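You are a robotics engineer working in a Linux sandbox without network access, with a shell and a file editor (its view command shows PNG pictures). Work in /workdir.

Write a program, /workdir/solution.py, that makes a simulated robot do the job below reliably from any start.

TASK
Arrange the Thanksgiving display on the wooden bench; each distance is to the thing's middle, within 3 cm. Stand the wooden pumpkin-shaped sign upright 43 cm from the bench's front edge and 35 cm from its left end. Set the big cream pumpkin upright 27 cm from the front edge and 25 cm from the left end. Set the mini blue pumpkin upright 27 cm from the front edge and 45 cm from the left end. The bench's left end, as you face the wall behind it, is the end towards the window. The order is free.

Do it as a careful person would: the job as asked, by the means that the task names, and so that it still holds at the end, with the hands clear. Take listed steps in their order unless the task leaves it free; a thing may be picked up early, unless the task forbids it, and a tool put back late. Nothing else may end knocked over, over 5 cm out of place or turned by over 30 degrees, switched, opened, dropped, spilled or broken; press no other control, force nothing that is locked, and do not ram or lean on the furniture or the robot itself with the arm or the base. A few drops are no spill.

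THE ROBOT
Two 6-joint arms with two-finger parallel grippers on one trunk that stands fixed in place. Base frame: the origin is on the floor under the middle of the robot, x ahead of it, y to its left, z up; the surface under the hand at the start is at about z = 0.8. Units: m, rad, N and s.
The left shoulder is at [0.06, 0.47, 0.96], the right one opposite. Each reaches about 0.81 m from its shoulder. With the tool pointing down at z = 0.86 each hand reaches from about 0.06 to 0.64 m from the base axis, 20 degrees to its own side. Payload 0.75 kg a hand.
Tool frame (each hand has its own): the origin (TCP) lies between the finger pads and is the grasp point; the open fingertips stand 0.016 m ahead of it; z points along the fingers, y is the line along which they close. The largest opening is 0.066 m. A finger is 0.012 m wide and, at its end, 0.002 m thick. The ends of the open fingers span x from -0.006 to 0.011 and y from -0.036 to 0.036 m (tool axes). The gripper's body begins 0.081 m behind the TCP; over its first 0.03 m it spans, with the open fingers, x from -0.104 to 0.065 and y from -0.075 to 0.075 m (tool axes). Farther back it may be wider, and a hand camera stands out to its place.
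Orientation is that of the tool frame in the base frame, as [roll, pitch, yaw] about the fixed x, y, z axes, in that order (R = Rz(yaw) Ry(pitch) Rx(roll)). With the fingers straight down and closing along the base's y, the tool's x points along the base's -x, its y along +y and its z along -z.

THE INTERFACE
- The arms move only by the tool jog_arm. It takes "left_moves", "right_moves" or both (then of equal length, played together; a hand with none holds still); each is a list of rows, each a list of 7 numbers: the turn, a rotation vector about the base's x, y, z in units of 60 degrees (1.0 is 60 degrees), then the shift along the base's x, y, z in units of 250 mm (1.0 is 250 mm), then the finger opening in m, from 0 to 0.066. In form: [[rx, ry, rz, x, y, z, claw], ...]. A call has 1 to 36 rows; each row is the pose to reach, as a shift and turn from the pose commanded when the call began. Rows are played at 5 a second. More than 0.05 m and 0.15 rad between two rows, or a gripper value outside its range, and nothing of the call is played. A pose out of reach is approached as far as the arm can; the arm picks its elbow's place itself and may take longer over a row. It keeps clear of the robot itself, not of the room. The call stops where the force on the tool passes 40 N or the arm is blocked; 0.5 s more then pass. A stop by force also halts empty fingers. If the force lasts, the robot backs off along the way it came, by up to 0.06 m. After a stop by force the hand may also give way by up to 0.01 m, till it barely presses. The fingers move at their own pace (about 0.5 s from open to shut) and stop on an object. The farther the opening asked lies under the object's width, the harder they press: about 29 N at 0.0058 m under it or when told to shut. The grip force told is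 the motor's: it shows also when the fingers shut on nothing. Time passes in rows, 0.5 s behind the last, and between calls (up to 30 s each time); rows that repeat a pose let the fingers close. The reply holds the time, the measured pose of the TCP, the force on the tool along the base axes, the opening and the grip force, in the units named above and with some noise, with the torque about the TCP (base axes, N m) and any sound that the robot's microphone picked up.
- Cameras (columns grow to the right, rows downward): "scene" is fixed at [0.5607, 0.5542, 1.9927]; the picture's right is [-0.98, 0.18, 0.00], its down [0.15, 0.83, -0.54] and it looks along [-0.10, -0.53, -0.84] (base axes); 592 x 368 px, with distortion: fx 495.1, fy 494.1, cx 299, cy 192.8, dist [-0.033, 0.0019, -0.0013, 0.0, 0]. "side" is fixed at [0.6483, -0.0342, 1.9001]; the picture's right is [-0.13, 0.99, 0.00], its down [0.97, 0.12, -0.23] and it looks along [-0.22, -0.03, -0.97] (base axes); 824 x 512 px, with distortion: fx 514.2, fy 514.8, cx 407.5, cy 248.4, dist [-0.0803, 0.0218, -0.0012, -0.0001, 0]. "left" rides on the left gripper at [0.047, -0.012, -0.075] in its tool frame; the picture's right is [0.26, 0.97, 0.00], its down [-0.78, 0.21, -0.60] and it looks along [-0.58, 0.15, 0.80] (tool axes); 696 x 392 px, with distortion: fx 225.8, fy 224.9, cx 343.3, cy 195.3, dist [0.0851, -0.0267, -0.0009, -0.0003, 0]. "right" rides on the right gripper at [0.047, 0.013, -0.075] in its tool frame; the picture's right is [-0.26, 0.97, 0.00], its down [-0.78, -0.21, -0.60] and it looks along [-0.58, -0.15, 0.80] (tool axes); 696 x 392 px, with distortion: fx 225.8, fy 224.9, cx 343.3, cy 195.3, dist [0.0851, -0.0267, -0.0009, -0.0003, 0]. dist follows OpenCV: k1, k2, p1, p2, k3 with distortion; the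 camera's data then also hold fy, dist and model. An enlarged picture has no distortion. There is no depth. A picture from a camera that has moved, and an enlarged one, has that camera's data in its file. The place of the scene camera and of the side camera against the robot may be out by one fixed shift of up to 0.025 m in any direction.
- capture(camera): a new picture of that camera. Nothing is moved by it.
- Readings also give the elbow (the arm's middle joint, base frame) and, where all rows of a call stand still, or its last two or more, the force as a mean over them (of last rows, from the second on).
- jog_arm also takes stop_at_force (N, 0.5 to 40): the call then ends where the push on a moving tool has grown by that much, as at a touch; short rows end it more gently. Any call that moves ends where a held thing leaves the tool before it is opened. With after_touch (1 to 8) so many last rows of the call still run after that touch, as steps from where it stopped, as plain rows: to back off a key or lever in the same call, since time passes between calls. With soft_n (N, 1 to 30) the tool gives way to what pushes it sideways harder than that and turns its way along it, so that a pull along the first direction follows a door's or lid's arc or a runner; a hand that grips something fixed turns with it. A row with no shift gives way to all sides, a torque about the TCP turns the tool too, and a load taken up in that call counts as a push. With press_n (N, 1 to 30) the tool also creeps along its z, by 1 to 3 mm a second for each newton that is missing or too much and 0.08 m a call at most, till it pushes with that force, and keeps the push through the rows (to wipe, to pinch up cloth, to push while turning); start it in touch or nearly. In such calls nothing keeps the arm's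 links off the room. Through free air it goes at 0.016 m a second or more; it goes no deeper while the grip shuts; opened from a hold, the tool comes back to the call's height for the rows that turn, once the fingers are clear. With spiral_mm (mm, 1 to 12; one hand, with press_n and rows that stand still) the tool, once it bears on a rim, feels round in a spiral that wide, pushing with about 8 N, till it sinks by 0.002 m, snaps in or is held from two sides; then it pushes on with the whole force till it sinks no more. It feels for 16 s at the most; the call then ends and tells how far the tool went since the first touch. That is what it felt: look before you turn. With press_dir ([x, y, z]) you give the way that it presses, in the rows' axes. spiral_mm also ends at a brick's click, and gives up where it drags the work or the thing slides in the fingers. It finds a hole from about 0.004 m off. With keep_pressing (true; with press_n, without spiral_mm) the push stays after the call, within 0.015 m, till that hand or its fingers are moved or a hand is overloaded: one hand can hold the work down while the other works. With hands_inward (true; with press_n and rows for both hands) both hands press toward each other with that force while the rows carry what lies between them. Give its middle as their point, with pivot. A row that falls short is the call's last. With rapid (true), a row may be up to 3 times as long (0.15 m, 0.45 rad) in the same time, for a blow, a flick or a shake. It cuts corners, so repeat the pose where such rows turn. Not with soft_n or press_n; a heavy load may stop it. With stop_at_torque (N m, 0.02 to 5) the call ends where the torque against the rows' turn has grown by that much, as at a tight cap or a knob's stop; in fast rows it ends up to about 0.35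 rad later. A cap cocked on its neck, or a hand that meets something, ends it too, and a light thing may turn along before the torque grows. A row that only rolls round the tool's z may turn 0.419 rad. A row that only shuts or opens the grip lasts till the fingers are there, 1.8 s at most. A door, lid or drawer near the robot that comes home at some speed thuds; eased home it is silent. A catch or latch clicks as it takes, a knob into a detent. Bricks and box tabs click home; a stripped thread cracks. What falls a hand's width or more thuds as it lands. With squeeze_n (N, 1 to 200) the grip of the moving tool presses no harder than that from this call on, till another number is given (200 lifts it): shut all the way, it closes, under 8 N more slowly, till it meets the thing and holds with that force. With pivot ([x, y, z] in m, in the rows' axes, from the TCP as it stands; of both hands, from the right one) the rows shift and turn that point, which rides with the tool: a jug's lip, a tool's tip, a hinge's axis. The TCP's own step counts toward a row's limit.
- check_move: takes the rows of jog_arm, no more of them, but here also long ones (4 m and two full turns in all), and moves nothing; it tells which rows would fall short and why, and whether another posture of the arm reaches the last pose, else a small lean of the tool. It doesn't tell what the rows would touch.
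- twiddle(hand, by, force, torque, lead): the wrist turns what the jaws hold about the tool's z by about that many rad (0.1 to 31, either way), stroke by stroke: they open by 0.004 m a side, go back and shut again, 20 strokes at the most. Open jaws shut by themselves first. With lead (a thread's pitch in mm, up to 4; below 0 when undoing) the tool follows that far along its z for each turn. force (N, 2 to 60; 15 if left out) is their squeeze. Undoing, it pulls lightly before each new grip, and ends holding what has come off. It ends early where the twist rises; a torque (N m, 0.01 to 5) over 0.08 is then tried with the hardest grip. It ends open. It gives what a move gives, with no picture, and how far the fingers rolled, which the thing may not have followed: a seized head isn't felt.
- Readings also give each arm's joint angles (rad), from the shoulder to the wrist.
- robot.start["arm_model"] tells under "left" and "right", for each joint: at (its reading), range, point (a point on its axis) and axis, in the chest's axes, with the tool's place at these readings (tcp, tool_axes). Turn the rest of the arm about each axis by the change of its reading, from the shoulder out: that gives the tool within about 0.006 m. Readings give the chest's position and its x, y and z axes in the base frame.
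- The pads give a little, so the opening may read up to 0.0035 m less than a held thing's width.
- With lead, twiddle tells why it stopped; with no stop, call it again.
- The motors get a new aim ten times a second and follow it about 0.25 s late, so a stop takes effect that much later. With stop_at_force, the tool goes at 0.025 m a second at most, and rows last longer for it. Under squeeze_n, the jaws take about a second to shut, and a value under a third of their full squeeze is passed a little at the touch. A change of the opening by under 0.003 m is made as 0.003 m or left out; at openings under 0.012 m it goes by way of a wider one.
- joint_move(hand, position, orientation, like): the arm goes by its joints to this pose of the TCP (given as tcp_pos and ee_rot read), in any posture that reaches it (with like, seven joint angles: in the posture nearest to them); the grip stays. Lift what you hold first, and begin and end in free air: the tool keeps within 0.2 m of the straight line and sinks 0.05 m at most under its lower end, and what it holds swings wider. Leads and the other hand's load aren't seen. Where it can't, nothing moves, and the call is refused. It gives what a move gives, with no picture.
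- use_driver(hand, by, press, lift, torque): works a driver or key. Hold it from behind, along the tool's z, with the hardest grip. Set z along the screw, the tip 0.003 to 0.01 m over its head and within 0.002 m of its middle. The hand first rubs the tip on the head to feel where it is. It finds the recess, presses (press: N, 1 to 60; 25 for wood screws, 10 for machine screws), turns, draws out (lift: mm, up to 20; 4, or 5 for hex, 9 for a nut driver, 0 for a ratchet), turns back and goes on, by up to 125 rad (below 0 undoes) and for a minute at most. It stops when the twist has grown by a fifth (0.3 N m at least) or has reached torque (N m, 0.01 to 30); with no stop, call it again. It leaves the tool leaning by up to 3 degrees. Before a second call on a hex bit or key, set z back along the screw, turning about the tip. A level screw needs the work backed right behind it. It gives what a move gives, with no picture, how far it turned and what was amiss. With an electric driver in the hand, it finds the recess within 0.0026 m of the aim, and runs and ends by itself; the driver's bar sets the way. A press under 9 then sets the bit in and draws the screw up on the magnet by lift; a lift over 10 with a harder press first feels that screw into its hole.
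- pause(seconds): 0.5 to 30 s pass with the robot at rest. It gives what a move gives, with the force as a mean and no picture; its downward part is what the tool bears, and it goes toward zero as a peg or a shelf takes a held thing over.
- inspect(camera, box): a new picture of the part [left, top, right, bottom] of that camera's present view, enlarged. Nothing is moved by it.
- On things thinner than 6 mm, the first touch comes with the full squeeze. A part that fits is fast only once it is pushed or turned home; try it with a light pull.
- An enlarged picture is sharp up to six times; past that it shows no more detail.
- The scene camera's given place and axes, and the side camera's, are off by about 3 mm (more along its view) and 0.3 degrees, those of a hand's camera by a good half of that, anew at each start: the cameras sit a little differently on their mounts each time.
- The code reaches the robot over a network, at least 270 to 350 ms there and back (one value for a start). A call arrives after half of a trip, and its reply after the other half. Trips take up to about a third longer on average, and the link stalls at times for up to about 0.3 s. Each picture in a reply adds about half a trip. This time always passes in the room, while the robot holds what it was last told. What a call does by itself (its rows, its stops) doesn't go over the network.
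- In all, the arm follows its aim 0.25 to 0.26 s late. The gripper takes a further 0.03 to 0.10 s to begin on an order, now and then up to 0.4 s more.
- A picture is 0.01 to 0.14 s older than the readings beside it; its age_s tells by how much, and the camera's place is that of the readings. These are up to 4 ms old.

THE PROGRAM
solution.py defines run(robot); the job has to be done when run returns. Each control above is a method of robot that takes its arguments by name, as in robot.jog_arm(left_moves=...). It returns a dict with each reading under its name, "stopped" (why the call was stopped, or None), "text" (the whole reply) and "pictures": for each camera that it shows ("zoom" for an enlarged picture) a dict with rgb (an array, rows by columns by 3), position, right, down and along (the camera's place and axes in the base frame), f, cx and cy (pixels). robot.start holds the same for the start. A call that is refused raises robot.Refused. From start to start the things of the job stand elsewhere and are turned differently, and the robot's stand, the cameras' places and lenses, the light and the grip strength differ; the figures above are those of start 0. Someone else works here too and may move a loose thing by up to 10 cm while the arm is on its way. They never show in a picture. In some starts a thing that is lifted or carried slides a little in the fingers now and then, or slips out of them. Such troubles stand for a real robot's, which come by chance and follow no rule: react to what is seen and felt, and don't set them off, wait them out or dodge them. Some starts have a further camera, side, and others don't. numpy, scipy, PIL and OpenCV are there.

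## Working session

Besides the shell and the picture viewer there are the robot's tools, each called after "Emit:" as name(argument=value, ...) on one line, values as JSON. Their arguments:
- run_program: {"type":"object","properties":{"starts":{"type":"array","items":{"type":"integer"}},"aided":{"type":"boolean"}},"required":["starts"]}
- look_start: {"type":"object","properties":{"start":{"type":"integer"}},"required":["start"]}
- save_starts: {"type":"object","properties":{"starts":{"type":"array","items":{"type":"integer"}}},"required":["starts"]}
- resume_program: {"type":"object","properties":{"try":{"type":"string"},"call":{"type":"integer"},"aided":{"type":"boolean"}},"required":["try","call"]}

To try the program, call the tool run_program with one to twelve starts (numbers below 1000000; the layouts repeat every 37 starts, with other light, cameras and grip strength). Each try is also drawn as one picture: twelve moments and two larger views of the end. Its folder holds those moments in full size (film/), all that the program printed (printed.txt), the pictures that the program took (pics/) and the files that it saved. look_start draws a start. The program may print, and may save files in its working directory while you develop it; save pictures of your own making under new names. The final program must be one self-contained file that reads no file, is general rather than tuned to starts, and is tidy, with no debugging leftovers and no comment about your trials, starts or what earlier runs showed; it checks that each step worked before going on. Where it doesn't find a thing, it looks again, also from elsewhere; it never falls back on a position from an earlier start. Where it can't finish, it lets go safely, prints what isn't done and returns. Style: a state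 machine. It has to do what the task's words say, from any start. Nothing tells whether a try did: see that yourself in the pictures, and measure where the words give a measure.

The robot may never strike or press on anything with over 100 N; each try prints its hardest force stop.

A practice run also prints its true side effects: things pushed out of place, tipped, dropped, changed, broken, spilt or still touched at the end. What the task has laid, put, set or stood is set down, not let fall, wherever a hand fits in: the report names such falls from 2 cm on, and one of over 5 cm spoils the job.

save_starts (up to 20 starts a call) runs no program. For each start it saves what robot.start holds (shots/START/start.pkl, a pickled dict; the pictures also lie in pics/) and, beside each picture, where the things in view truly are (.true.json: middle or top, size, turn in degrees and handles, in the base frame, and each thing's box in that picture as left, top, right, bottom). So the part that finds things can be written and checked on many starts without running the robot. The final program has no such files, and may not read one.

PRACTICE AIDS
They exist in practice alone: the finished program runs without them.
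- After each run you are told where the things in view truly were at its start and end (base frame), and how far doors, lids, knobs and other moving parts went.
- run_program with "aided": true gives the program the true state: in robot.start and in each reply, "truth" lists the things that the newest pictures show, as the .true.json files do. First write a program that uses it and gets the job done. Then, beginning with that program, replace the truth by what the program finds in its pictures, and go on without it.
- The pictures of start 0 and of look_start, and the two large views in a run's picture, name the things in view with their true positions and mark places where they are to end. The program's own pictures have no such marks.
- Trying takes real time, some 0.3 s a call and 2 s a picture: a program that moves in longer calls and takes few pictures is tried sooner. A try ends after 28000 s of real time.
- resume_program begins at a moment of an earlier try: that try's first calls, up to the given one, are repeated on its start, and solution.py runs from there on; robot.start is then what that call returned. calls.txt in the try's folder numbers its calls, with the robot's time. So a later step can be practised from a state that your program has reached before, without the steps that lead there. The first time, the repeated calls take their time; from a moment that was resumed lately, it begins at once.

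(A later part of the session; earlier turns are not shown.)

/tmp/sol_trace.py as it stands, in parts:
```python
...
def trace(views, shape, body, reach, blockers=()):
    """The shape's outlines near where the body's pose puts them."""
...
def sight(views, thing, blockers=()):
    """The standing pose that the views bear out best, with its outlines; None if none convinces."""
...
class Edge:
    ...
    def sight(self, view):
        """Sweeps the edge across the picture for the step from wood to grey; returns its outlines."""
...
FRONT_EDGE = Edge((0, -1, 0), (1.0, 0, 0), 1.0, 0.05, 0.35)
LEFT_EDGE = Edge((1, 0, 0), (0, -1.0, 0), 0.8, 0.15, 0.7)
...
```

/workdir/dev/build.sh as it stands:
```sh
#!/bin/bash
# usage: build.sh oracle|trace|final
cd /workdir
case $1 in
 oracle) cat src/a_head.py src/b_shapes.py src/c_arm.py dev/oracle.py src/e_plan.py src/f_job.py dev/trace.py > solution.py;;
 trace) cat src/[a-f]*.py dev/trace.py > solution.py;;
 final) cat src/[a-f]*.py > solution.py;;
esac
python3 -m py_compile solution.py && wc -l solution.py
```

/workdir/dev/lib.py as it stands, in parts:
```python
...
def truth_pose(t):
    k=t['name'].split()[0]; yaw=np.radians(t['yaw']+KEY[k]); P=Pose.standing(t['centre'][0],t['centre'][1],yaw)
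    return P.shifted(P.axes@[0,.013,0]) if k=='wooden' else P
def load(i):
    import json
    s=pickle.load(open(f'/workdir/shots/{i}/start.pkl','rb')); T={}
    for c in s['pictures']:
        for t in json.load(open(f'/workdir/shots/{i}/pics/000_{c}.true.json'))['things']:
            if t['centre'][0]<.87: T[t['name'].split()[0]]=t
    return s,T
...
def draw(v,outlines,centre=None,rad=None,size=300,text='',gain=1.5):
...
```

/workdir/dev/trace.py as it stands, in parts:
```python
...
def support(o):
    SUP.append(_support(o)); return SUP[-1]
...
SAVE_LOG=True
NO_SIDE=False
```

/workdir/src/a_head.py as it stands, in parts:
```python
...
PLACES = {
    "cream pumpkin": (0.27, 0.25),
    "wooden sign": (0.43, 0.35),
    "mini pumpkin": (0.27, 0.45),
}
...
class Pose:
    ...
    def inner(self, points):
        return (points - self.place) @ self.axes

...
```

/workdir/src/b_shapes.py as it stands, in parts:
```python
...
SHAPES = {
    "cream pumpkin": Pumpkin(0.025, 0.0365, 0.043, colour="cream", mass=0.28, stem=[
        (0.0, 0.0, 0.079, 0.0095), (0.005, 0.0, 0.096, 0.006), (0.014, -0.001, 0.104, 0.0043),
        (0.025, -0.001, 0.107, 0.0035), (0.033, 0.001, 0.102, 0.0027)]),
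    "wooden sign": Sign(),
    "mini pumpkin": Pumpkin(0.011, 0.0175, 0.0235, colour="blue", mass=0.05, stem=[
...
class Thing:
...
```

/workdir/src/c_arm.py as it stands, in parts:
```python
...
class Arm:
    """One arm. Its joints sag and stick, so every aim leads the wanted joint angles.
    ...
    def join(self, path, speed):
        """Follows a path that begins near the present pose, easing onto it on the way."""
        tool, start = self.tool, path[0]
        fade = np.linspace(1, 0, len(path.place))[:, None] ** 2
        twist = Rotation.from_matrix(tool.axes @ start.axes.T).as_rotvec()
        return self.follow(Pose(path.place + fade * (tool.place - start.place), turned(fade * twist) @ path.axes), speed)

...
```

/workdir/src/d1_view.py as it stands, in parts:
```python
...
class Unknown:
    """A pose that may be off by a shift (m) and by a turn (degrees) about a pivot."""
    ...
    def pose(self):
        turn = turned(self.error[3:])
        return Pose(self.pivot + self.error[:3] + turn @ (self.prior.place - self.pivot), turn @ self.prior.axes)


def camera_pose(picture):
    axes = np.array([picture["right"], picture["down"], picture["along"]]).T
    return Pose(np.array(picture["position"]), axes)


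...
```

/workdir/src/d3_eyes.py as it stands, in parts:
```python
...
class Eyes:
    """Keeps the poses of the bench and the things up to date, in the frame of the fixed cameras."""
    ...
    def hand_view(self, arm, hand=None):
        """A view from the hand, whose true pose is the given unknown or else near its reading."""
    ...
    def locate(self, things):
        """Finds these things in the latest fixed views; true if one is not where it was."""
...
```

Emit:
run_program(starts=[35,2,0,18,25,9], aided=true)

```text
start 35: the program ran to its end; ended at 538 s after 294 calls; force stops 0; side effects: none; picture: runs/020_start35/film.png
truly, at the start (base frame, m): wooden pumpkin sign middle [0.66, -0.085, 0.922], turned 0.0 degrees; decorating bench middle [0.666, -0.64, 0.4], turned 0.0 degrees; cream pumpkin middle [0.346, 0.117, 0.856], turned -68.0 degrees; mini pumpkin middle [0.367, -0.076, 0.83], turned -23.0 degrees
truly, at the end (base frame, m): wooden pumpkin sign middle [0.631, 0.016, 0.922], turned 13.0 degrees; decorating bench middle [0.666, -0.64, 0.4], turned 0.0 degrees; cream pumpkin middle [0.471, 0.12, 0.856], turned 2.0 degrees; mini pumpkin middle [0.469, -0.079, 0.83], turned -21.0 degrees
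                                                                                                                                                                                                                                                                                                                                                                                                                                                                                                                                                                                                                                                                                                                                                                                                                                                                                                                                                                                                                                                                                                                                                                                                                                                                                                                                                                                                                                                                                                                                                                                                                                                                                                                                                                                                                                                                                                                                                                                                                                                                                                                                                                                                                                                                                                                                                                                                                                                                                                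                              
END cream [1 0] t0 wooden [ 1 -4] t1 mini [-1  1] t0 tries [4, 2, 1]

start 2: the program ran to its end; ended at 366 s after 211 calls; force stops 0; side effects: none; picture: runs/020_start2/film.png
truly, at the start (base frame, m): wooden pumpkin sign middle [0.647, -0.174, 0.922], turned 0.0 degrees; decorating bench middle [0.666, -0.64, 0.4], turned 0.0 degrees; cream pumpkin middle [0.392, 0.014, 0.856], turned -117.0 degrees; mini pumpkin middle [0.412, -0.137, 0.83], turned -171.0 degrees
truly, at the end (base frame, m): wooden pumpkin sign middle [0.63, 0.02, 0.922], turned 12.0 degrees; decorating bench middle [0.666, -0.64, 0.4], turned 0.0 degrees; cream pumpkin middle [0.467, 0.122, 0.856], turned -122.0 degrees; mini pumpkin middle [0.47, -0.082, 0.83], turned -177.0 degrees
                                                                                                                                                                                                                                                                                                                                                                                                                                                                                                                                                                                                                                                                                                                                                                                                                                                                                                                                                                                                                                                                                                                                                                                                                                                                                                                                                                                                                                                                                                                                                                                                                    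                                                                                                                                                                                                                                                                                                                                                                                                                                                                                                                                                                                                                                                                                                                                                                                                                                                                                                          
END cream [-3  2] t0 wooden [0 0] t1 mini [ 0 -2] t0 tries [1, 2, 1]

start 0: the program ran to its end; ended at 502 s after 285 calls; force stops 0; side effects: none; picture: runs/020_start0/film.png
truly, at the start (base frame, m): wooden pumpkin sign middle [0.653, -0.275, 0.922], turned 0.0 degrees; decorating bench middle [0.666, -0.64, 0.4], turned 0.0 degrees; cream pumpkin middle [0.335, -0.121, 0.856], turned -134.0 degrees; mini pumpkin middle [0.347, -0.266, 0.83], turned 69.0 degrees; tall foam gourd middle [0.35, -1.0, 0.869], turned 0.0 degrees
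truly, at the end (base frame, m): wooden pumpkin sign middle [0.629, 0.018, 0.922], turned 13.0 degrees; decorating bench middle [0.666, -0.64, 0.4], turned 0.0 degrees; cream pumpkin middle [0.467, 0.121, 0.856], turned -94.0 degrees; mini pumpkin middle [0.471, -0.075, 0.83], turned 81.0 degrees
truly, parts that move: lantern door turns from 0 (shut) to 120 (open) degrees: 0 at the start, 0 to 0 on the way, 0 at the end
                                                                                                                                                                                                                                                                                                                                                                                                                                                                                                                                                                                                                                                                                                                                                                                                                                                                                                                                                                                                                                                                                                                                                                                                                                                                                                                                                                                                                                                                                                                                                                                                                                                                                                                                                                                                                                                                                                                                                                                                                                                    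                                                                                                                                                                                                                                                                                                                                                                                                                                                                          
END cream [-3  1] t0 wooden [-1 -2] t1 mini [1 5] t0 tries [2, 2, 1]

start 18: the program ran to its end; ended at 391 s after 221 calls; force stops 0; side effects: none; picture: runs/020_start18/film.png
truly, at the start (base frame, m): wooden pumpkin sign middle [0.66, -0.115, 0.922], turned 0.0 degrees; decorating bench middle [0.666, -0.64, 0.4], turned 0.0 degrees; cream pumpkin middle [0.357, 0.094, 0.856], turned -162.0 degrees; mini pumpkin middle [0.351, -0.12, 0.83], turned 82.0 degrees
truly, at the end (base frame, m): wooden pumpkin sign middle [0.634, 0.016, 0.922], turned 35.0 degrees; decorating bench middle [0.666, -0.64, 0.4], turned 0.0 degrees; cream pumpkin middle [0.469, 0.121, 0.856], turned -156.0 degrees; mini pumpkin middle [0.469, -0.082, 0.83], turned 83.0 degrees
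                                                                                                                                                                                                                                                                                                                                                                                                                                                                                                                                                                                                                                                                                                                                                                                                                                                                                                                                                                                                                                                                                                                                                                                                                                                                                                                                                                                                                                                                                                                                                                                                                                                                                                                                                                                                                                                                                                                                                                                                                                                                                                                                                                                                                                                                                                                                                                                                                                                                                                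                            
END cream [-1  1] t0 wooden [ 4 -4] t1 mini [-1 -2] t0 tries [1, 2, 1]

start 25: the program ran to its end; ended at 296 s after 176 calls; force stops 0; side effects: none; picture: runs/020_start25/film.png
truly, at the start (base frame, m): wooden pumpkin sign middle [0.637, -0.145, 0.922], turned 0.0 degrees; decorating bench middle [0.666, -0.69, 0.4], turned 0.0 degrees; cream pumpkin middle [0.309, 0.052, 0.856], turned 39.0 degrees; mini pumpkin middle [0.333, -0.106, 0.83], turned -10.0 degrees
truly, at the end (base frame, m): wooden pumpkin sign middle [0.637, -0.029, 0.922], turned 14.0 degrees; decorating bench middle [0.666, -0.69, 0.4], turned 0.0 degrees; cream pumpkin middle [0.468, 0.071, 0.856], turned 37.0 degrees; mini pumpkin middle [0.471, -0.13, 0.83], turned -20.0 degrees
truly, parts that move: left bench drawer slides from 0 (shut) to 360 (open) mm: 0 at the start, 0 to 0 on the way, 0 at the end
                                                                                                                                                                                                                                                                                                                                                                                                                                                                                                                                                                                                                                                                                                                                                                                                                                                                                                                                                                                                                                                                                                                                                                                                                                                                                                                                                                                                                                                                                    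                                                                                                                                                                                                                                                                                                                                                                                                                                                                                                                                                                                                                                                                                                                                                                                                                                                                                                                                                                                                                                            
END cream [-2  1] t0 wooden [7 1] t1 mini [1 0] t0 tries [1, 1, 1]

start 9: the program ran to its end; ended at 336 s after 179 calls; force stops 0; side effects: none; picture: runs/020_start9/film.png
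truly, at the start (base frame, m): wooden pumpkin sign middle [0.565, -0.149, 0.922], turned 0.0 degrees; decorating bench middle [0.666, -0.69, 0.4], turned 0.0 degrees; cream pumpkin middle [0.364, 0.002, 0.856], turned -104.0 degrees; mini pumpkin middle [0.346, -0.147, 0.83], turned 90.0 degrees; tall foam gourd middle [0.35, -1.05, 0.869], turned 0.0 degrees
truly, at the end (base frame, m): wooden pumpkin sign middle [0.627, -0.032, 0.922], turned 18.0 degrees; decorating bench middle [0.666, -0.69, 0.4], turned 0.0 degrees; cream pumpkin middle [0.464, 0.067, 0.856], turned -99.0 degrees; mini pumpkin middle [0.473, -0.128, 0.83], turned 95.0 degrees
                                                                                                                                                                                                                                                                                                                                                                                                                                                                                                                                                                                                                                                                                                                                                                                                                                                                                                                                                                                                                                                                                                                                                                                                                                                                                                                                                                                                                                                                                                                                                                                                                                                                                                                                                                                                   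                                                                                                                                                                                                                                                                                                                                                                                                                                                                                                                                                                                                                                                                                                                           
END cream [-6 -3] t0 wooden [-3 -2] t1 mini [3 2] t0 tries [2, 1, 1]
```

```bash
cd /workdir && python3 dev/sum.py 020 | cut -c1-170; dev/build.sh final
```

```text
020_start0 ['END cream [-3  1] t0 wooden [-1 -2] t1 mini [1 5] t0 tries [2, 2, 1]'] ['501s']
    cream left fin 54 az -54>-59 rel -10 D 0.546 yaw -49 w0 F19   SLIP
    cream left fin 45 az -49>-4 rel 0 D 0.527 yaw -4 w12 F18  z 13..17 dz -2..0 tilt 1/1 sup 0.44 0.48 slid 2 n9 
    wooden right RELAY 38 az 22>37 rel 21 D 0.524 yaw 15 w22 F19  z 13..17 dz -3..0 tilt 1/0 sup 0.47 0.57 slid 3 n9 
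    wooden left fin 26 az -29>-29 rel -42 D 0.556 yaw 14 w22 F30  z 6..27 dz -3..-2 tilt 3/0 sup 0.40 0.56 slid 2 n9 
    mini right fin 63 az -10>-0 rel -10 D 0.511 yaw 10 w56 F14  z 12..15 dz -1..0 tilt 1/1 sup 0.67 0.00 slid 1 n7 
020_start2 ['END cream [-3  2] t0 wooden [0 0] t1 mini [ 0 -2] t0 tries [1, 2, 1]'] ['365s']
    cream left fin 63 az -27>-32 rel 0 D 0.500 yaw -32 w12 F15  z 14..16 dz -2..-1 tilt 2/0 sup 0.55 0.46 slid 2 n5 
    wooden right RELAY 38 az 21>36 rel 21 D 0.525 yaw 15 w22 F20  z 9..18 dz -2..0 tilt 1/0 sup 0.45 0.61 slid 1 n8 
    wooden left fin 26 az -28>-28 rel -42 D 0.554 yaw 14 w22 F21  z 14..19 dz -3..-1 tilt 2/1 sup 0.42 0.43 slid 1 n5 
    mini right fin 72 az 10>5 rel 10 D 0.512 yaw -5 w55 F16  z 14..16 dz -1..0 tilt 1/0 sup 0.63 0.00 slid 1 n4 
020_start9 ['END cream [-6 -3] t0 wooden [-3 -2] t1 mini [3 2] t0 tries [2, 1, 1]'] ['336s']
    cream left fin 63 az -20>-30 rel 0 D 0.507 yaw -30  F14   ENDS@align MOVED AHEADFAIL
    cream left fin 45 az -24>-19 rel -10 D 0.529 yaw -9 w12 F18  z 14..16 dz 0..1 tilt 1/0 sup 0.58 0.45 slid 1 n4 
    wooden right fin 32 az 20>40 rel 20 D 0.561 yaw 20 w22 F25  z 15..19 dz -7..-1 tilt 2/1 sup 0.46 0.57 slid 7 n7 
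    mini right fin 72 az -10>-5 rel -10 D 0.484 yaw 5 w56 F14  z 12..15 dz 0..1 tilt 1/1 sup 0.63 0.00 slid 2 n5  SEARCH
020_start18 ['END cream [-1  1] t0 wooden [ 4 -4] t1 mini [-1 -2] t0 tries [1, 2, 1]'] ['390s']
    cream left fin 63 az -75>-70 rel 0 D 0.485 yaw -70 w18 F13  z 11..15 dz -2..1 tilt 0/0 sup 0.37 0.41 slid 1 n5 
    wooden right RELAY 20 az 51>81 rel 51 D 0.543 yaw 30 w22 F28  z 7..24 dz -2..0 tilt 3/2 sup 0.51 0.51 slid 3 n10 
    wooden left fin 20 az -32>-27 rel -62 D 0.555 yaw 35 w20 F25  z 14..18 dz -7..-1 tilt 6/0 sup 0.46 0.50 slid 5 n5 
    mini right fin 54 az -0>-0 rel 0 D 0.494 yaw -0 w57 F13  z 12..16 dz 0..1 tilt 0/0 sup 0.64 0.13 slid 1 n5 
020_start25 ['END cream [-2  1] t0 wooden [7 1] t1 mini [1 0] t0 tries [1, 1, 1]'] ['295s']
    cream left fin 63 az -54>-54 rel -180 D 0.493 yaw 126 w12 F13  z 9..15 dz 0..2 tilt 2/1 sup 0.53 0.50 slid 1 n6 
    wooden right fin 26 az 31>46 rel 31 D 0.565 yaw 15 w22 F22  z 9..26 dz -5..0 tilt 2/1 sup 0.38 0.38 slid 2 n9 
    mini right fin 72 az 10>-0 rel 10 D 0.499 yaw -10 w57 F13  z 12..15 dz 0..1 tilt 1/0 sup 0.63 0.00 slid 1 n6 
020_start35 ['END cream [1 0] t0 wooden [ 1 -4] t1 mini [-1  1] t0 tries [4, 2, 1]'] ['537s']
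    cream left fin 63 az 21>11 rel 0 D 0.498 yaw 11 w0 F9   ENDS@take SLIP
    cream left fin 63 az -151>-101 rel -170 D 0.508 yaw 69  F18   ENDS@align MOVED AHEADFAIL
    cream left fin 72 az 14>-1 rel 0 D 0.508 yaw -1 w0 F12   SLIP
    cream left fin 72 az -165>-95 rel -180 D 0.513 yaw 85 w12 F18  z 13..21 dz -5..-2 tilt 4/3 sup 0.29 0.47 slid 2 n7 
    wooden right RELAY 26 az 43>73 rel 42 D 0.565 yaw 30 w22 F23  z 14..24 dz -3..-1 tilt 2/1 sup 0.44 0.53 slid 4 n8 
    wooden left fin 20 az -10>-25 rel -40 D 0.544 yaw 15 w22 F21  z 13..15 dz -1..1 tilt 3/1 sup 0.29 0.50 slid 2 n6 
    mini right fin 63 az 0>0 rel 0 D 0.513 yaw 0 w56 F16  z 13..15 dz 0..1 tilt 1/1 sup 0.64 0.00 slid 4 n5 
1406 solution.py
```

Emit:
run_program(starts=[2012,2013,2016])

```text
start 2012: the program ran to its end; ended at 394 s after 222 calls; force stops 0; side effects: none; picture: runs/021_start2012/film.png
truly, at the start (base frame, m): wooden pumpkin sign middle [0.587, -0.065, 0.922], turned 0.0 degrees; decorating bench middle [0.666, -0.59, 0.4], turned 0.0 degrees; cream pumpkin middle [0.359, 0.141, 0.856], turned 107.0 degrees; mini pumpkin middle [0.35, -0.075, 0.83], turned -5.0 degrees
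truly, at the end (base frame, m): wooden pumpkin sign middle [0.628, 0.07, 0.922], turned 14.0 degrees; decorating bench middle [0.666, -0.59, 0.4], turned 0.0 degrees; cream pumpkin middle [0.468, 0.171, 0.856], turned 86.0 degrees; mini pumpkin middle [0.466, -0.029, 0.83], turned -10.0 degrees
truly, parts that move: middle bench drawer slides from 0 (shut) to 360 (open) mm: 0 at the start, 0 to 0 on the way, 0 at the end

start 2013: the program ran to its end; ended at 323 s after 191 calls; force stops 0; side effects: none; picture: runs/021_start2013/film.png
truly, at the start (base frame, m): wooden pumpkin sign middle [0.553, -0.364, 0.922], turned 0.0 degrees; decorating bench middle [0.666, -0.69, 0.4], turned 0.0 degrees; cream pumpkin middle [0.329, -0.153, 0.856], turned -159.0 degrees; mini pumpkin middle [0.33, -0.364, 0.83], turned -147.0 degrees
truly, at the end (base frame, m): wooden pumpkin sign middle [0.632, -0.028, 0.922], turned 64.0 degrees; decorating bench middle [0.666, -0.69, 0.4], turned 0.0 degrees; cream pumpkin middle [0.467, 0.072, 0.856], turned -159.0 degrees; mini pumpkin middle [0.468, -0.131, 0.83], turned -152.0 degrees

start 2016: the program ran to its end; ended at 437 s after 256 calls; force stops 1, the hardest at 40 N; side effects: none; picture: runs/021_start2016/film.png
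truly, at the start (base frame, m): wooden pumpkin sign middle [0.66, -0.115, 0.922], turned 0.0 degrees; decorating bench middle [0.666, -0.64, 0.4], turned 0.0 degrees; cream pumpkin middle [0.357, 0.094, 0.856], turned -162.0 degrees; mini pumpkin middle [0.351, -0.12, 0.83], turned 82.0 degrees
truly, at the end (base frame, m): wooden pumpkin sign middle [0.629, 0.018, 0.922], turned 24.0 degrees; decorating bench middle [0.666, -0.64, 0.4], turned 0.0 degrees; cream pumpkin middle [0.47, 0.117, 0.856], turned -147.0 degrees; mini pumpkin middle [0.47, -0.08, 0.83], turned 87.0 degrees
```

```bash
cd /workdir && mkdir -p keep && cp solution.py keep/v1.py && cp -r src keep/src_v1 && ls runs/021_start2013
```

```text
calls.txt
film
film.png
pics
printed.txt
solution.py
```

View /workdir/runs/021_start2013/film.png

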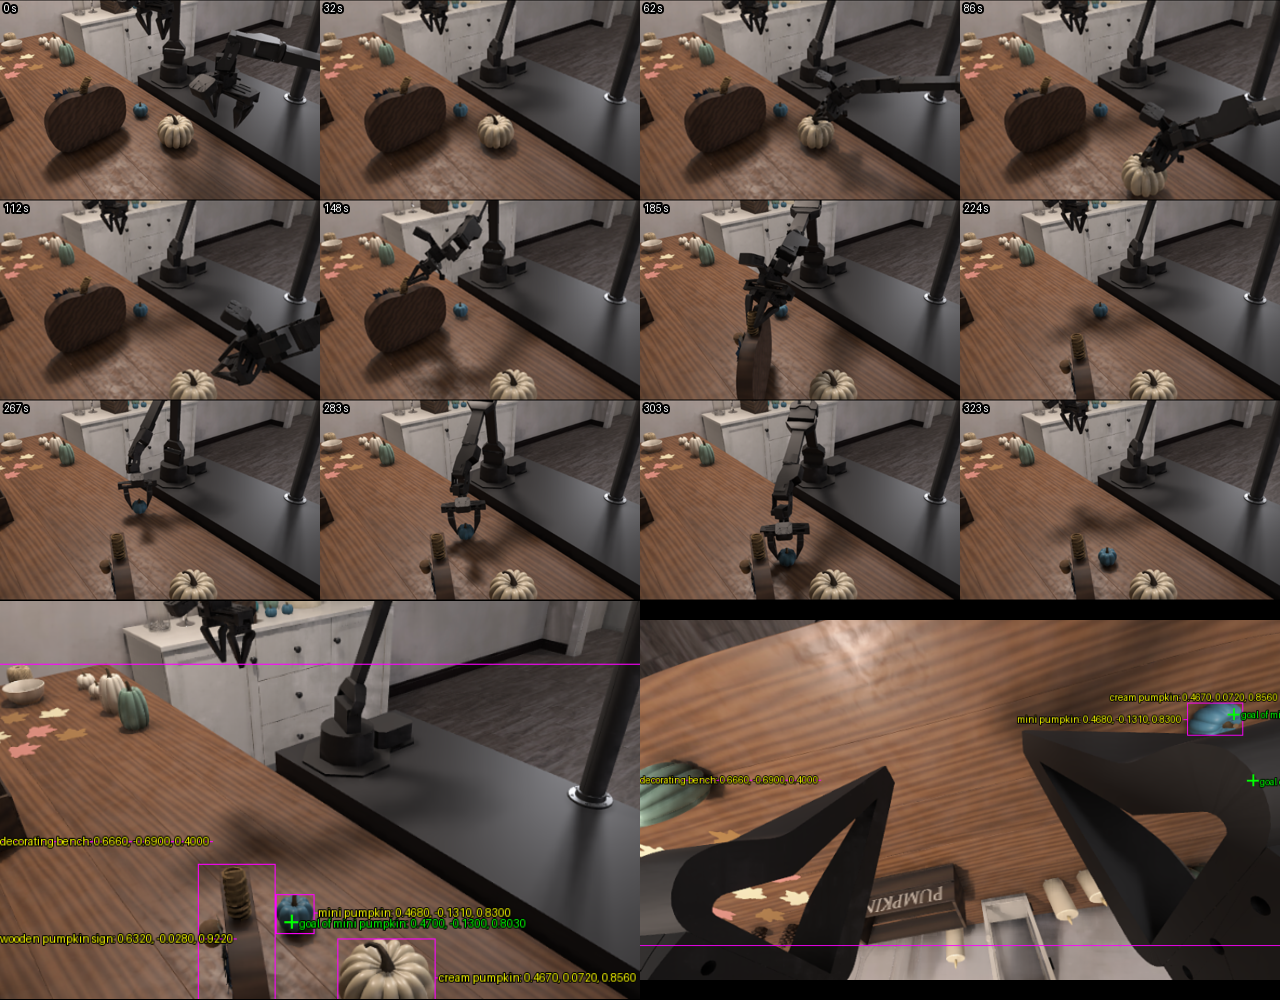

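```bash
cd /workdir && sed -i 's/^NO_SIDE=False/NO_SIDE=True/' dev/trace.py && dev/build.sh trace && df -h /workdir | tail -1 && du -sh runs
```

```text
1486 solution.py
/dev/vda        252G   10G   72G  13% /
8.1G	runs
```

Emit:
run_program(starts=[3001,3004,3007,3010,3013,3016,3019,3022], aided=true)

```text
start 3001: the program ran to its end; ended at 331 s after 169 calls; force stops 0; side effects: none; picture: runs/022_start3001/film.png
truly, at the start (base frame, m): wooden pumpkin sign middle [0.645, -0.406, 0.922], turned 0.0 degrees; decorating bench middle [0.666, -0.69, 0.4], turned 0.0 degrees; cream pumpkin middle [0.306, -0.209, 0.856], turned -110.0 degrees; mini pumpkin middle [0.325, -0.414, 0.83], turned 42.0 degrees
truly, at the end (base frame, m): wooden pumpkin sign middle [0.631, -0.025, 0.922], turned 63.0 degrees; decorating bench middle [0.666, -0.69, 0.4], turned 0.0 degrees; cream pumpkin middle [0.471, 0.079, 0.856], turned -54.0 degrees; mini pumpkin middle [0.472, -0.122, 0.83], turned 37.0 degrees
truly, parts that move: lantern door turns from 0 (shut) to 120 (open) degrees: 0 at the start, 0 to 0 on the way, 0 at the end
                                                                                                                                                                                                                                                                                                                                                                                                                                                                                                                                                                                                                                                                                                                                                                                                                                                                                                                                                                                                                                                                                                                                                                                                                                                        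                                                                                                                                                                                                                                                                                                                                                                                                                                                                                                                                                                                                                                                                                                                                                                                                                                                                                                                                                                                                                                                                                                                                                                                                                                                                          
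END cream [1 9] t0 wooden [1 5] t1 mini [2 8] t0 tries [1, 1, 1]

start 3004: the program ran to its end; ended at 399 s after 194 calls; force stops 0; side effects: none; picture: runs/022_start3004/film.png
truly, at the start (base frame, m): wooden pumpkin sign middle [0.589, -0.39, 0.922], turned 0.0 degrees; decorating bench middle [0.666, -0.69, 0.4], turned 0.0 degrees; cream pumpkin middle [0.369, -0.18, 0.856], turned 27.0 degrees; mini pumpkin middle [0.346, -0.396, 0.83], turned 138.0 degrees; left bench drawer middle [0.407, -0.077, 0.669], slid to 0.0 (shut 0.0, open 0.36)
truly, at the end (base frame, m): wooden pumpkin sign middle [0.633, -0.044, 0.922], turned 59.0 degrees; decorating bench middle [0.666, -0.69, 0.4], turned 0.0 degrees; cream pumpkin middle [0.466, 0.054, 0.856], turned 36.0 degrees; mini pumpkin middle [0.47, -0.144, 0.83], turned 101.0 degrees
truly, parts that move: left bench drawer slides from 0 (shut) to 360 (open) mm: 0 at the start, 0 to 0 on the way, 0 at the end; lantern door turns from 0 (shut) to 120 (open) degrees: 0 at the start, 0 to 0 on the way, 0 at the end; middle bench drawer slides from 0 (shut) to 360 (open) mm: 0 at the start, 0 to 0 on the way, 0 at the end
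                                                                                                                                                                                                                                                                                                                                                                                                                                                                                                                                                                                                                                                                                                                                                                                                                                                                                                                                                                                                                                                                                                                                                                                                                                                                                                                                                                                                                                                                                                                                                                                                                                                                                                                                                                                                                                                                                                                                                                                                                                                                                                                                                                                                                                                                                                                                                                                                                                                                                                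                      
END cream [ -4 -16] t0 wooden [  3 -14] t1 mini [  0 -14] t0 tries [2, 1, 2]

start 3007: the program ran to its end; ended at 51 s after 21 calls; force stops 0; side effects: none; picture: runs/022_start3007/film.png
truly, at the start (base frame, m): wooden pumpkin sign middle [0.566, -0.191, 0.922], turned 0.0 degrees; decorating bench middle [0.666, -0.64, 0.4], turned 0.0 degrees; cream pumpkin middle [0.284, 0.002, 0.856], turned -137.0 degrees; mini pumpkin middle [0.301, -0.153, 0.83], turned 162.0 degrees; tall foam gourd middle [0.35, -1.0, 0.869], turned 0.0 degrees; middle bench drawer middle [0.407, -0.64, 0.669], slid to 0.0 (shut 0.0, open 0.36); left bench drawer middle [0.407, -0.027, 0.669], slid to 0.0 (shut 0.0, open 0.36); tall foam gourd middle [0.35, -1.151, 0.869], turned 0.0 degrees; fabric maple leaf middle [0.515, -1.063, 0.8], its own corners [[0.556, -1.049, 0.8], [0.478, -1.039, 0.8], [0.469, -1.083, 0.8], [0.554, -1.094, 0.8]], 100% lying open
truly, at the end (base frame, m): wooden pumpkin sign middle [0.566, -0.191, 0.922], turned 0.0 degrees; decorating bench middle [0.666, -0.64, 0.4], turned 0.0 degrees; cream pumpkin middle [0.284, 0.002, 0.856], turned -137.0 degrees; mini pumpkin middle [0.301, -0.153, 0.83], turned 162.0 degrees
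truly, parts that move: middle bench drawer slides from 0 (shut) to 360 (open) mm: 0 at the start, 0 to 0 on the way, 0 at the end; left bench drawer slides from 0 (shut) to 360 (open) mm: 0 at the start, 0 to 0 on the way, 0 at the end
                                                                                                                                                                                                                                                                                                                                                                                                                                                                                                                                                                                                                                                                                                                                                                                                                                                                                                                                                                                                                                                                                                                                                                                                                                                                                                                                                                                                                                                                                                                                                                                                                                                                                                                                                                                                                                                                                                                                                                                                                                                                                                                                                                                                                                                   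                                                                                                                                                                                                                                                             
END cream [-186 -118] t0 wooden [ -64 -211] t1 mini [-169  -73] t0 tries [0, 0, 0]

start 3010: the program ran to its end; ended at 496 s after 254 calls; force stops 0; side effects: none; picture: runs/022_start3010/film.png
truly, at the start (base frame, m): wooden pumpkin sign middle [0.607, -0.316, 0.922], turned 0.0 degrees; decorating bench middle [0.666, -0.64, 0.4], turned 0.0 degrees; cream pumpkin middle [0.346, -0.139, 0.856], turned 12.0 degrees; mini pumpkin middle [0.334, -0.276, 0.83], turned 101.0 degrees; tall foam gourd middle [0.35, -1.0, 0.869], turned 0.0 degrees; left bench drawer middle [0.407, -0.027, 0.669], slid to 0.0 (shut 0.0, open 0.36)
truly, at the end (base frame, m): wooden pumpkin sign middle [0.632, 0.001, 0.922], turned 15.0 degrees; decorating bench middle [0.666, -0.64, 0.4], turned 0.0 degrees; cream pumpkin middle [0.468, 0.109, 0.856], turned 34.0 degrees; mini pumpkin middle [0.466, -0.087, 0.83], turned 101.0 degrees
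truly, parts that move: left bench drawer slides from 0 (shut) to 360 (open) mm: 0 at the start, 0 to 0 on the way, 0 at the end; lantern door turns from 0 (shut) to 120 (open) degrees: 0 at the start, 0 to 0 on the way, 0 at the end; middle bench drawer slides from 0 (shut) to 360 (open) mm: 0 at the start, 0 to 0 on the way, 0 at the end
                                                                                                                                                                                                                                                                                                                                                                                                                                                                                                                                                                                                                                                                                                                                                                                                                                                                                                                                                                                                                                                                                                                                                                                                                                                                                                                                                                                                                                                                                                                                                                                                                                                                                                                                                                                                                                                                                                                                                                                                                                                                                                                                          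                                                                                                                                                                                                                                                                                                                                                                              
END cream [ -2 -11] t0 wooden [  2 -19] t1 mini [-4 -7] t0 tries [2, 3, 1]

start 3013: the program ran to its end; ended at 612 s after 283 calls; force stops 0; side effects: none; picture: runs/022_start3013/film.png
truly, at the start (base frame, m): wooden pumpkin sign middle [0.515, -0.19, 0.922], turned 0.0 degrees; decorating bench middle [0.666, -0.64, 0.4], turned 0.0 degrees; cream pumpkin middle [0.271, -0.013, 0.856], turned -172.0 degrees; mini pumpkin middle [0.287, -0.171, 0.83], turned 51.0 degrees; left bench drawer middle [0.407, -0.027, 0.669], slid to 0.0 (shut 0.0, open 0.36)
truly, at the end (base frame, m): wooden pumpkin sign middle [0.639, 0.012, 0.922], turned 28.0 degrees; decorating bench middle [0.666, -0.64, 0.4], turned 0.0 degrees; cream pumpkin middle [0.469, 0.117, 0.856], turned -157.0 degrees; mini pumpkin middle [0.474, -0.081, 0.83], turned 51.0 degrees
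truly, parts that move: left bench drawer slides from 0 (shut) to 360 (open) mm: 0 at the start, 0 to 0 on the way, 0 at the end
                                                                                                                                                                                                                                                                                                                                                                                                                                                                                                                                                                                                                                                                                                                                                                                                                                                                                                                                                                                                                                                                                                                                                                                                                                                                                                                                                                                                                                                                                                                                                                                                                                                                                                                                                                                                                                                                                                                                                                                                                                                                                                                                                                                                                                                                                                                                                               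                                                                                                                                                             
END cream [-1 -3] t0 wooden [ 9 -8] t1 mini [ 4 -1] t0 tries [2, 4, 1]

start 3016: the program ran to its end; ended at 364 s after 166 calls; force stops 0; side effects: none; picture: runs/022_start3016/film.png
truly, at the start (base frame, m): wooden pumpkin sign middle [0.602, -0.142, 0.922], turned 0.0 degrees; decorating bench middle [0.666, -0.69, 0.4], turned 0.0 degrees; cream pumpkin middle [0.352, 0.053, 0.856], turned -89.0 degrees; mini pumpkin middle [0.362, -0.097, 0.83], turned 36.0 degrees; left bench drawer middle [0.407, -0.077, 0.669], slid to 0.0 (shut 0.0, open 0.36)
truly, at the end (base frame, m): wooden pumpkin sign middle [0.631, -0.045, 0.922], turned 13.0 degrees; decorating bench middle [0.666, -0.69, 0.4], turned 0.0 degrees; cream pumpkin middle [0.467, 0.057, 0.856], turned -113.0 degrees; mini pumpkin middle [0.469, -0.14, 0.83], turned 55.0 degrees
truly, parts that move: left bench drawer slides from 0 (shut) to 360 (open) mm: 0 at the start, 0 to 0 on the way, 0 at the end
                                                                                                                                                                                                                                                                                                                                                                                                                                                                                                                                                                                                                                                                                                                                                                                                                                                                                                                                                                                                                                                                                                                                                                                                                                                          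                                                                                                                                                                                                                                                                                                                                                                                                                                                                                                                                                                                                                                                                                                                                                                                                                                                                                                                                                                                                                                                                                                                                                                                                                                                            
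END cream [ -3 -13] t0 wooden [  1 -15] t1 mini [ -1 -10] t0 tries [3, 2, 1]

start 3019: the program ran to its end; ended at 433 s after 219 calls; force stops 0; side effects: none; picture: runs/022_start3019/film.png
truly, at the start (base frame, m): wooden pumpkin sign middle [0.583, -0.153, 0.922], turned 0.0 degrees; decorating bench middle [0.666, -0.64, 0.4], turned 0.0 degrees; cream pumpkin middle [0.372, 0.023, 0.856], turned -175.0 degrees; mini pumpkin middle [0.374, -0.162, 0.83], turned -72.0 degrees; tall foam gourd middle [0.35, -1.0, 0.869], turned 0.0 degrees
truly, at the end (base frame, m): wooden pumpkin sign middle [0.634, 0.008, 0.922], turned 16.0 degrees; decorating bench middle [0.666, -0.64, 0.4], turned 0.0 degrees; cream pumpkin middle [0.468, 0.112, 0.856], turned -148.0 degrees; mini pumpkin middle [0.469, -0.09, 0.83], turned -64.0 degrees
                                                                                                                                                                                                                                                                                                                                                                                                                                                                                                                                                                                                                                                                                                                                                                                                                                                                                                                                                                                                                                                                                                                                                                                                                                                                                                                                                                                                                                                                                                                                                                     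                                                                                                                                                                                                                                                                                                                                                                                                                                                                                                                                                                                                                                                                                                                                                                                                                                                                                                                                                   
END cream [-2 -8] t0 wooden [  4 -12] t1 mini [ -1 -10] t0 tries [3, 2, 1]

start 3022: the program ran to its end; ended at 376 s after 186 calls; force stops 4, the hardest at 40 N; side effects: none; picture: runs/022_start3022/film.png
truly, at the start (base frame, m): wooden pumpkin sign middle [0.637, -0.145, 0.922], turned 0.0 degrees; decorating bench middle [0.666, -0.69, 0.4], turned 0.0 degrees; cream pumpkin middle [0.309, 0.052, 0.856], turned 39.0 degrees; mini pumpkin middle [0.333, -0.106, 0.83], turned -10.0 degrees
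truly, at the end (base frame, m): wooden pumpkin sign middle [0.633, -0.034, 0.922], turned 13.0 degrees; decorating bench middle [0.666, -0.69, 0.4], turned 0.0 degrees; cream pumpkin middle [0.472, 0.074, 0.856], turned 46.0 degrees; mini pumpkin middle [0.475, -0.136, 0.83], turned -25.0 degrees
truly, parts that move: left bench drawer slides from 0 (shut) to 360 (open) mm: 0 at the start, 0 to 0 on the way, 0 at the end
                                                                                                                                                                                                                                                                                                                                                                                                                                                                                                                                                                                                                                                                                                                                                                                                                                                                                                                                                                                                                                                                                                                                                                                                                                                                                                                                                                                                                                                                                                                                                                                                                                                                                                                                                                                                                                                                                                                                                                                                                                                  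                                                                                                                                                                                                                                                                                                                                                                                                                                                                            
END cream [2 4] t0 wooden [ 3 -4] t1 mini [ 5 -6] t0 tries [1, 2, 1]
```

```bash
cd /workdir && python3 dev/sum.py 022 x | cut -c1-190; for r in runs/022*; do echo $r $(grep -h -m2 -A1 '     survey' $r/printed.txt | cut -c1-110); done; grep -l survey dev/*.py
```

```text
022_start3001 ['END cream [1 9] t0 wooden [1 5] t1 mini [2 8] t0 tries [1, 1, 1]'] ['330s']
022_start3004 ['END cream [ -4 -16] t0 wooden [  3 -14] t1 mini [  0 -14] t0 tries [2, 1, 2]'] ['398s']
    wooden right fin 32 az -32>28 rel -33 D 0.549 yaw 60 w22 F19  z 7..14 dz 1..4 tilt 2/1 sup 0.39 0.39 slid 3 n10  UNSEEN
    mini right fin 72 az 60>60 rel 60 D 0.465 yaw 0  F8   ENDS@approach MOVED
    mini right fin 63 az -270>60 rel 90 D 0.437 yaw -30 w56 F11  z 11..16 dz 0..2 tilt 2/1 sup 0.53 0.37 slid 1 n8  UNSEEN
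022_start3007 ["Not done: the bench's edges were not found, so nothing was moved.", 'END cream [-186 -118] t0 wooden [ -64 -211] t1 mini [-169  -73] t0 tries [0, 0, 0]'] ['50s']
022_start3010 ['END cream [ -2 -11] t0 wooden [  2 -19] t1 mini [-4 -7] t0 tries [2, 3, 1]'] ['496s']
    cream left fin 54 az -59>-69 rel -180 D 0.549 yaw 111 w12 F19  z 11..16 dz -1..1 tilt 2/1 sup 0.43 0.00 slid 3 n9  MOVED UNSEEN
    cream left fin 63 az -63>-58 rel -180 D 0.465 yaw 122 w7 F9  z 13..14 dz 0..1 tilt 1/0 sup 0.50 0.00 slid 6 n3  UNSEEN
    wooden left fin 20 az -40>-25 rel -40 D 0.552 yaw 16 w0 F16   SLIP
022_start3013 ['END cream [-1 -3] t0 wooden [ 9 -8] t1 mini [ 4 -1] t0 tries [2, 4, 1]'] ['612s']
    cream left fin 63 az -77>-72 rel 0 D 0.487 yaw -72  F6   ENDS@approach MOVED
    wooden right RELAY 44 az 8>23 rel 8 D 0.486 yaw 15 w22 F14  z 11..14 dz 0..1 tilt 2/1 sup 0.43 0.62 slid 1 n5  SEARCH
    wooden left fin 26 az -38>-38 rel -54 D 0.559 yaw 16 w22 F21  z 15..17 dz -2..-1 tilt 5/1 sup 0.54 0.31 slid 1 n7  MOVED
    mini right fin 63 az -10>-10 rel -10 D 0.512 yaw 0 w57 F15  z 12..15 dz -1..0 tilt 1/1 sup 0.67 0.00 slid 2 n6  SEARCH
    wooden left fin 20 az -37>-27 rel -51 D 0.560 yaw 25 w22 F16  z 8..19 dz -2..-1 tilt 4/1 sup 0.53 0.00 slid 3 n5  SEARCH
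022_start3016 ['END cream [ -3 -13] t0 wooden [  1 -15] t1 mini [ -1 -10] t0 tries [3, 2, 1]'] ['363s']
    cream left fin 63 az -1>-26 rel 0 D 0.512 yaw -26  F15   ENDS@approach MOVED
    cream left fin 63 az -12>-27 rel -10 D 0.511 yaw -17 w0 F17   ENDS@take
    wooden right fin 26 az 71>56 rel 133 D 0.554 yaw -77  F5   ENDS@approach MOVED
022_start3019 ['END cream [-2 -8] t0 wooden [  4 -12] t1 mini [ -1 -10] t0 tries [3, 2, 1]'] ['433s']
    cream left fin 63 az -89>-84 rel 0 D 0.495 yaw -84 w0 F13  z 8..12 dz 0..2 tilt 5/5 sup 0.44 0.39 slid 4 n2  MOVED SLIP
    cream left fin 72 az -76>-66 rel 0 D 0.510 yaw -66  F10   ENDS@align MOVED AHEADFAIL
022_start3022 ['END cream [2 4] t0 wooden [ 3 -4] t1 mini [ 5 -6] t0 tries [1, 2, 1]'] ['376s']
    wooden left fin 20 az -31>-36 rel -51 D 0.562 yaw 16 w22 F26  z 4..32 dz -6..-2 tilt 6/1 sup 0.51 0.54 slid 9 n8  FORCE
runs/022_start3001 survey True (array([0.197, 0.324]), np.float64(-0.8)) 0.32000000000000006 look True c [-9 -3 0] yaw 20 | w [-7 -9 0] yaw -0 | m [-10 -8 0] yaw -72
runs/022_start3004 survey True (array([0.2 , 0.304]), np.float64(-0.5)) 0.32000000000000006 look True c [-4 -4 0] yaw -117 | w [-3 -4 0] yaw 1 | m [-4 -5 0] yaw -168
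runs/022_start3007 survey False False 0.37 11 23s survey L [0.299 0.561 1.103] w66.0 F2 Fz0 -- survey False False 0.37 Not done: the bench's edges were not found, so nothing was moved.
runs/022_start3010 survey True (array([0.196, 0.367]), np.float64(-0.2)) 0.37 look True c [-3 4 0] yaw -102 | w [-2 5 0] yaw -0 | m [-2 4 0] yaw -131
runs/022_start3013 survey True (array([0.2 , 0.364]), np.float64(-0.3)) 0.37 look True c [-2 -6 0] yaw 82 | w [-1 -6 0] yaw 0 | m [-2 -9 0] yaw -81
runs/022_start3016 survey True (array([0.188, 0.303]), np.float64(-0.7)) 0.32000000000000006 look True c [-16 -10 0] yaw -1 | w [-42 -19 0] yaw -65 | m [-16 -10 0] yaw -66
runs/022_start3019 survey True (array([0.198, 0.366]), np.float64(-0.8)) 0.37 look True c [-6 2 0] yaw 85 | w [-9 2 0] yaw -0 | m [-8 3 0] yaw 42
runs/022_start3022 survey True (array([0.197, 0.337]), np.float64(0.2)) 0.32000000000000006 look True c [-2 21 0] yaw -129 | w [-9 29 0] yaw -2 | m [-1 23 0] yaw -20
dev/oracle.py
dev/t3.py
dev/trace.py
```

```bash
cd /workdir && cat dev/t7.py | head -30; cat mont.py | head -20
```

```text
from lib import *
ims=[]
for run in sys.argv[2:]:
    L=pickle.load(open(f'/workdir/runs/{run}/log.pkl','rb')); W={}; c=0
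    for e in L:
        if e['cam'] not in W: W[e['cam']]=mkview(e['pic'],e['cam'],e['last']).wood
        if e['zoom'] and e['pic']['f']<2300 and c<4:
            c+=1
            v=mkview(e['pic'],e['cam'],e['last'],W[e['cam']]); h,w=v.rgb.shape[:2]
            row=[np.clip(v.rgb[...,::-1]*1.4,0,255).astype(np.uint8)]
            for k in sys.argv[1].split(','):
                ch=v.channels[k] if k in v.channels else (v.colour-v.wood)[...,int(k)]*(5 if k!='2' else 1.5)
                row.append(np.dstack([np.clip(140+ch*70,0,255)]*3).astype(np.uint8))
            ims.append(np.hstack([cv2.resize(r,(260,260),interpolation=cv2.INTER_AREA) for r in row])); print(e['n'],e['cam'],w,h,e['pic']['f'])
if len(ims)%2: ims.append(ims[0]*0)
cv2.imwrite('/workdir/pics/z.png',np.vstack([np.hstack(ims[i:i+2]) for i in range(0,len(ims),2)]))
import pickle, numpy as np, cv2, sys
def mont(ims, cols, w=None):
    h0,w0=ims[0].shape[:2]
    w=w or w0; h=int(h0*w/w0)
    ims=[cv2.resize(i,(w,h),interpolation=cv2.INTER_AREA) for i in ims]
    while len(ims)%cols: ims.append(np.zeros_like(ims[0]))
    return np.vstack([np.hstack(ims[i:i+cols]) for i in range(0,len(ims),cols)])
if __name__=='__main__':
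  for cam in ['scene','side','left','right']:
    for k,rg in enumerate([range(0,12),range(12,24),range(24,37)]):
        ims=[]
        for i in rg:
            s=pickle.load(open(f'shots/{i}/start.pkl','rb'))
            if cam in s['pictures']:
                im=s['pictures'][cam]['rgb'][...,::-1].copy()
                cv2.putText(im,str(i),(5,25),0,0.9,(0,255,255),2); ims.append(im)
        cv2.imwrite(f'pics/m_{cam}_{k}.png',mont(ims,3,592))
```

```bash
cd /workdir/dev && cat > t13.py <<'E'
from lib import *
# replays the survey of logged runs, without (n) or with (s) the side camera:  t13.py n|s [draw] RUN...
class FakeLink:
    def picture(s,cam): return s.pics[cam]
def survey(run,side):
    try: L=pickle.load(open(f'/workdir/runs/{run}/survey.pkl','rb'))
    except FileNotFoundError:
        L=[e for e in pickle.load(open(f'/workdir/runs/{run}/log.pkl','rb')) if e['tag'] in('','survey')]; pickle.dump(L,open(f'/workdir/runs/{run}/survey.pkl','wb'))
    link=FakeLink(); link.reading=L[0]['last']; arms={h:Arm(link,h) for h in ('left','right')}
    things=[Thing(n,SHAPES[n]) for n in PLACES]
    eyes=Eyes.__new__(Eyes); eyes.link=link; eyes.arms=list(arms.values()); eyes.wood={}; eyes.things=things; eyes.bench=None
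    link.pics={}; views=[]; seen=[]
    dev=eyes.developed
    def developed(cam,view): view.rgb=link.pics[cam]['rgb']; view.cam=cam; seen.append(view); return dev(cam,view)
    eyes.developed=developed
    for e in L:
        link.reading=e['last']; link.pics[e['cam']]=e['pic']
        if e['cam'] in arms:
            v=eyes.hand_view(arms[e['cam']])
            if e['tag']=='survey': views.append(v)
        elif e['cam']=='scene' and views:
            k=L.index(e)
            if k+1<len(L) and L[k+1]['cam']=='side' and side: link.pics['side']=L[k+1]['pic']
            break
    eyes.mounts={n:Unknown(camera_pose(link.pics[n]),.012,.3) for n in('scene','side') if n in link.pics}
    ok=eyes.survey(views); T=e['truth']
    return eyes,ok,T,list(eyes.views.values())+views
if __name__=='__main__':
    show=sys.argv[2]=='draw'; ims=[]; E=[]
    for run in sys.argv[2+show:]:
        eyes,ok,T,views=survey(run,sys.argv[1]=='s'); Ly=T['decorating']['centre'][1]+1.01 if 'decorating' in T else np.nan
        o=f'{run[4:]} L{Ly:.2f} '+' '.join(f"{v.cam[0]}:{support(FRONT_EDGE.sight(v)):.2f},{support(LEFT_EDGE.sight(v)):.2f}" for v in views)
        if ok:
            # where the fixed cameras put the true things, in bench coordinates
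            eyes.locate(eyes.things); errs=[]
            for t in eyes.things:
                if t.seen:
                    true=truth_pose(T[t.name.split()[0]]).place; errs.append(eyes.bench.inner(t.pose.place)[:2]-(true[:2]-[.2,Ly]))
            o+=f' yaw {np.degrees(eyes.bench.yaw):.1f} err '+' '.join(str(np.round(x*1e3).astype(int)) for x in errs); E.append(np.median(errs,axis=0)*1e3)
        print(o,flush=True)
        if show:
            row=[]
            for v in views[:3]:
                ol=trace([v],FRONT_EDGE,Unknown(eyes.bench,0,0),.003)+trace([v],LEFT_EDGE,Unknown(eyes.bench,0,0),.003) if ok else FRONT_EDGE.sight(v)+LEFT_EDGE.sight(v)
                row.append(cv2.resize(draw(v,ol,size=696,gain=1.2,text=run),(600,338),interpolation=cv2.INTER_AREA))
            ims.append(np.hstack(row))
    E=np.array(E); print('mean',E.mean(0),'sd',E.std(0),'max',np.abs(E).max(0))
    if show: cv2.imwrite('/workdir/pics/z.png',np.vstack(ims))
E
python3 t13.py n draw 022_start3007 022_start3004 022_start3016
```

```text
start3007 L0.37 s:0.00,0.80 l:0.00,0.75 l:0.00,0.74
start3004 L0.32 s:0.85,0.00 l:0.00,0.81 l:0.00,0.67 yaw -0.5 err [ 1 13] [ 4 19] [ 2 12]
start3016 L0.32 s:0.77,0.00 l:0.00,0.74 l:0.00,0.60 yaw -0.7 err [-1  9] [ 0 14] [0 9]
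mean [ 1.2 10.9] sd [1.2 1.9] max [ 2.4 12.8]
```

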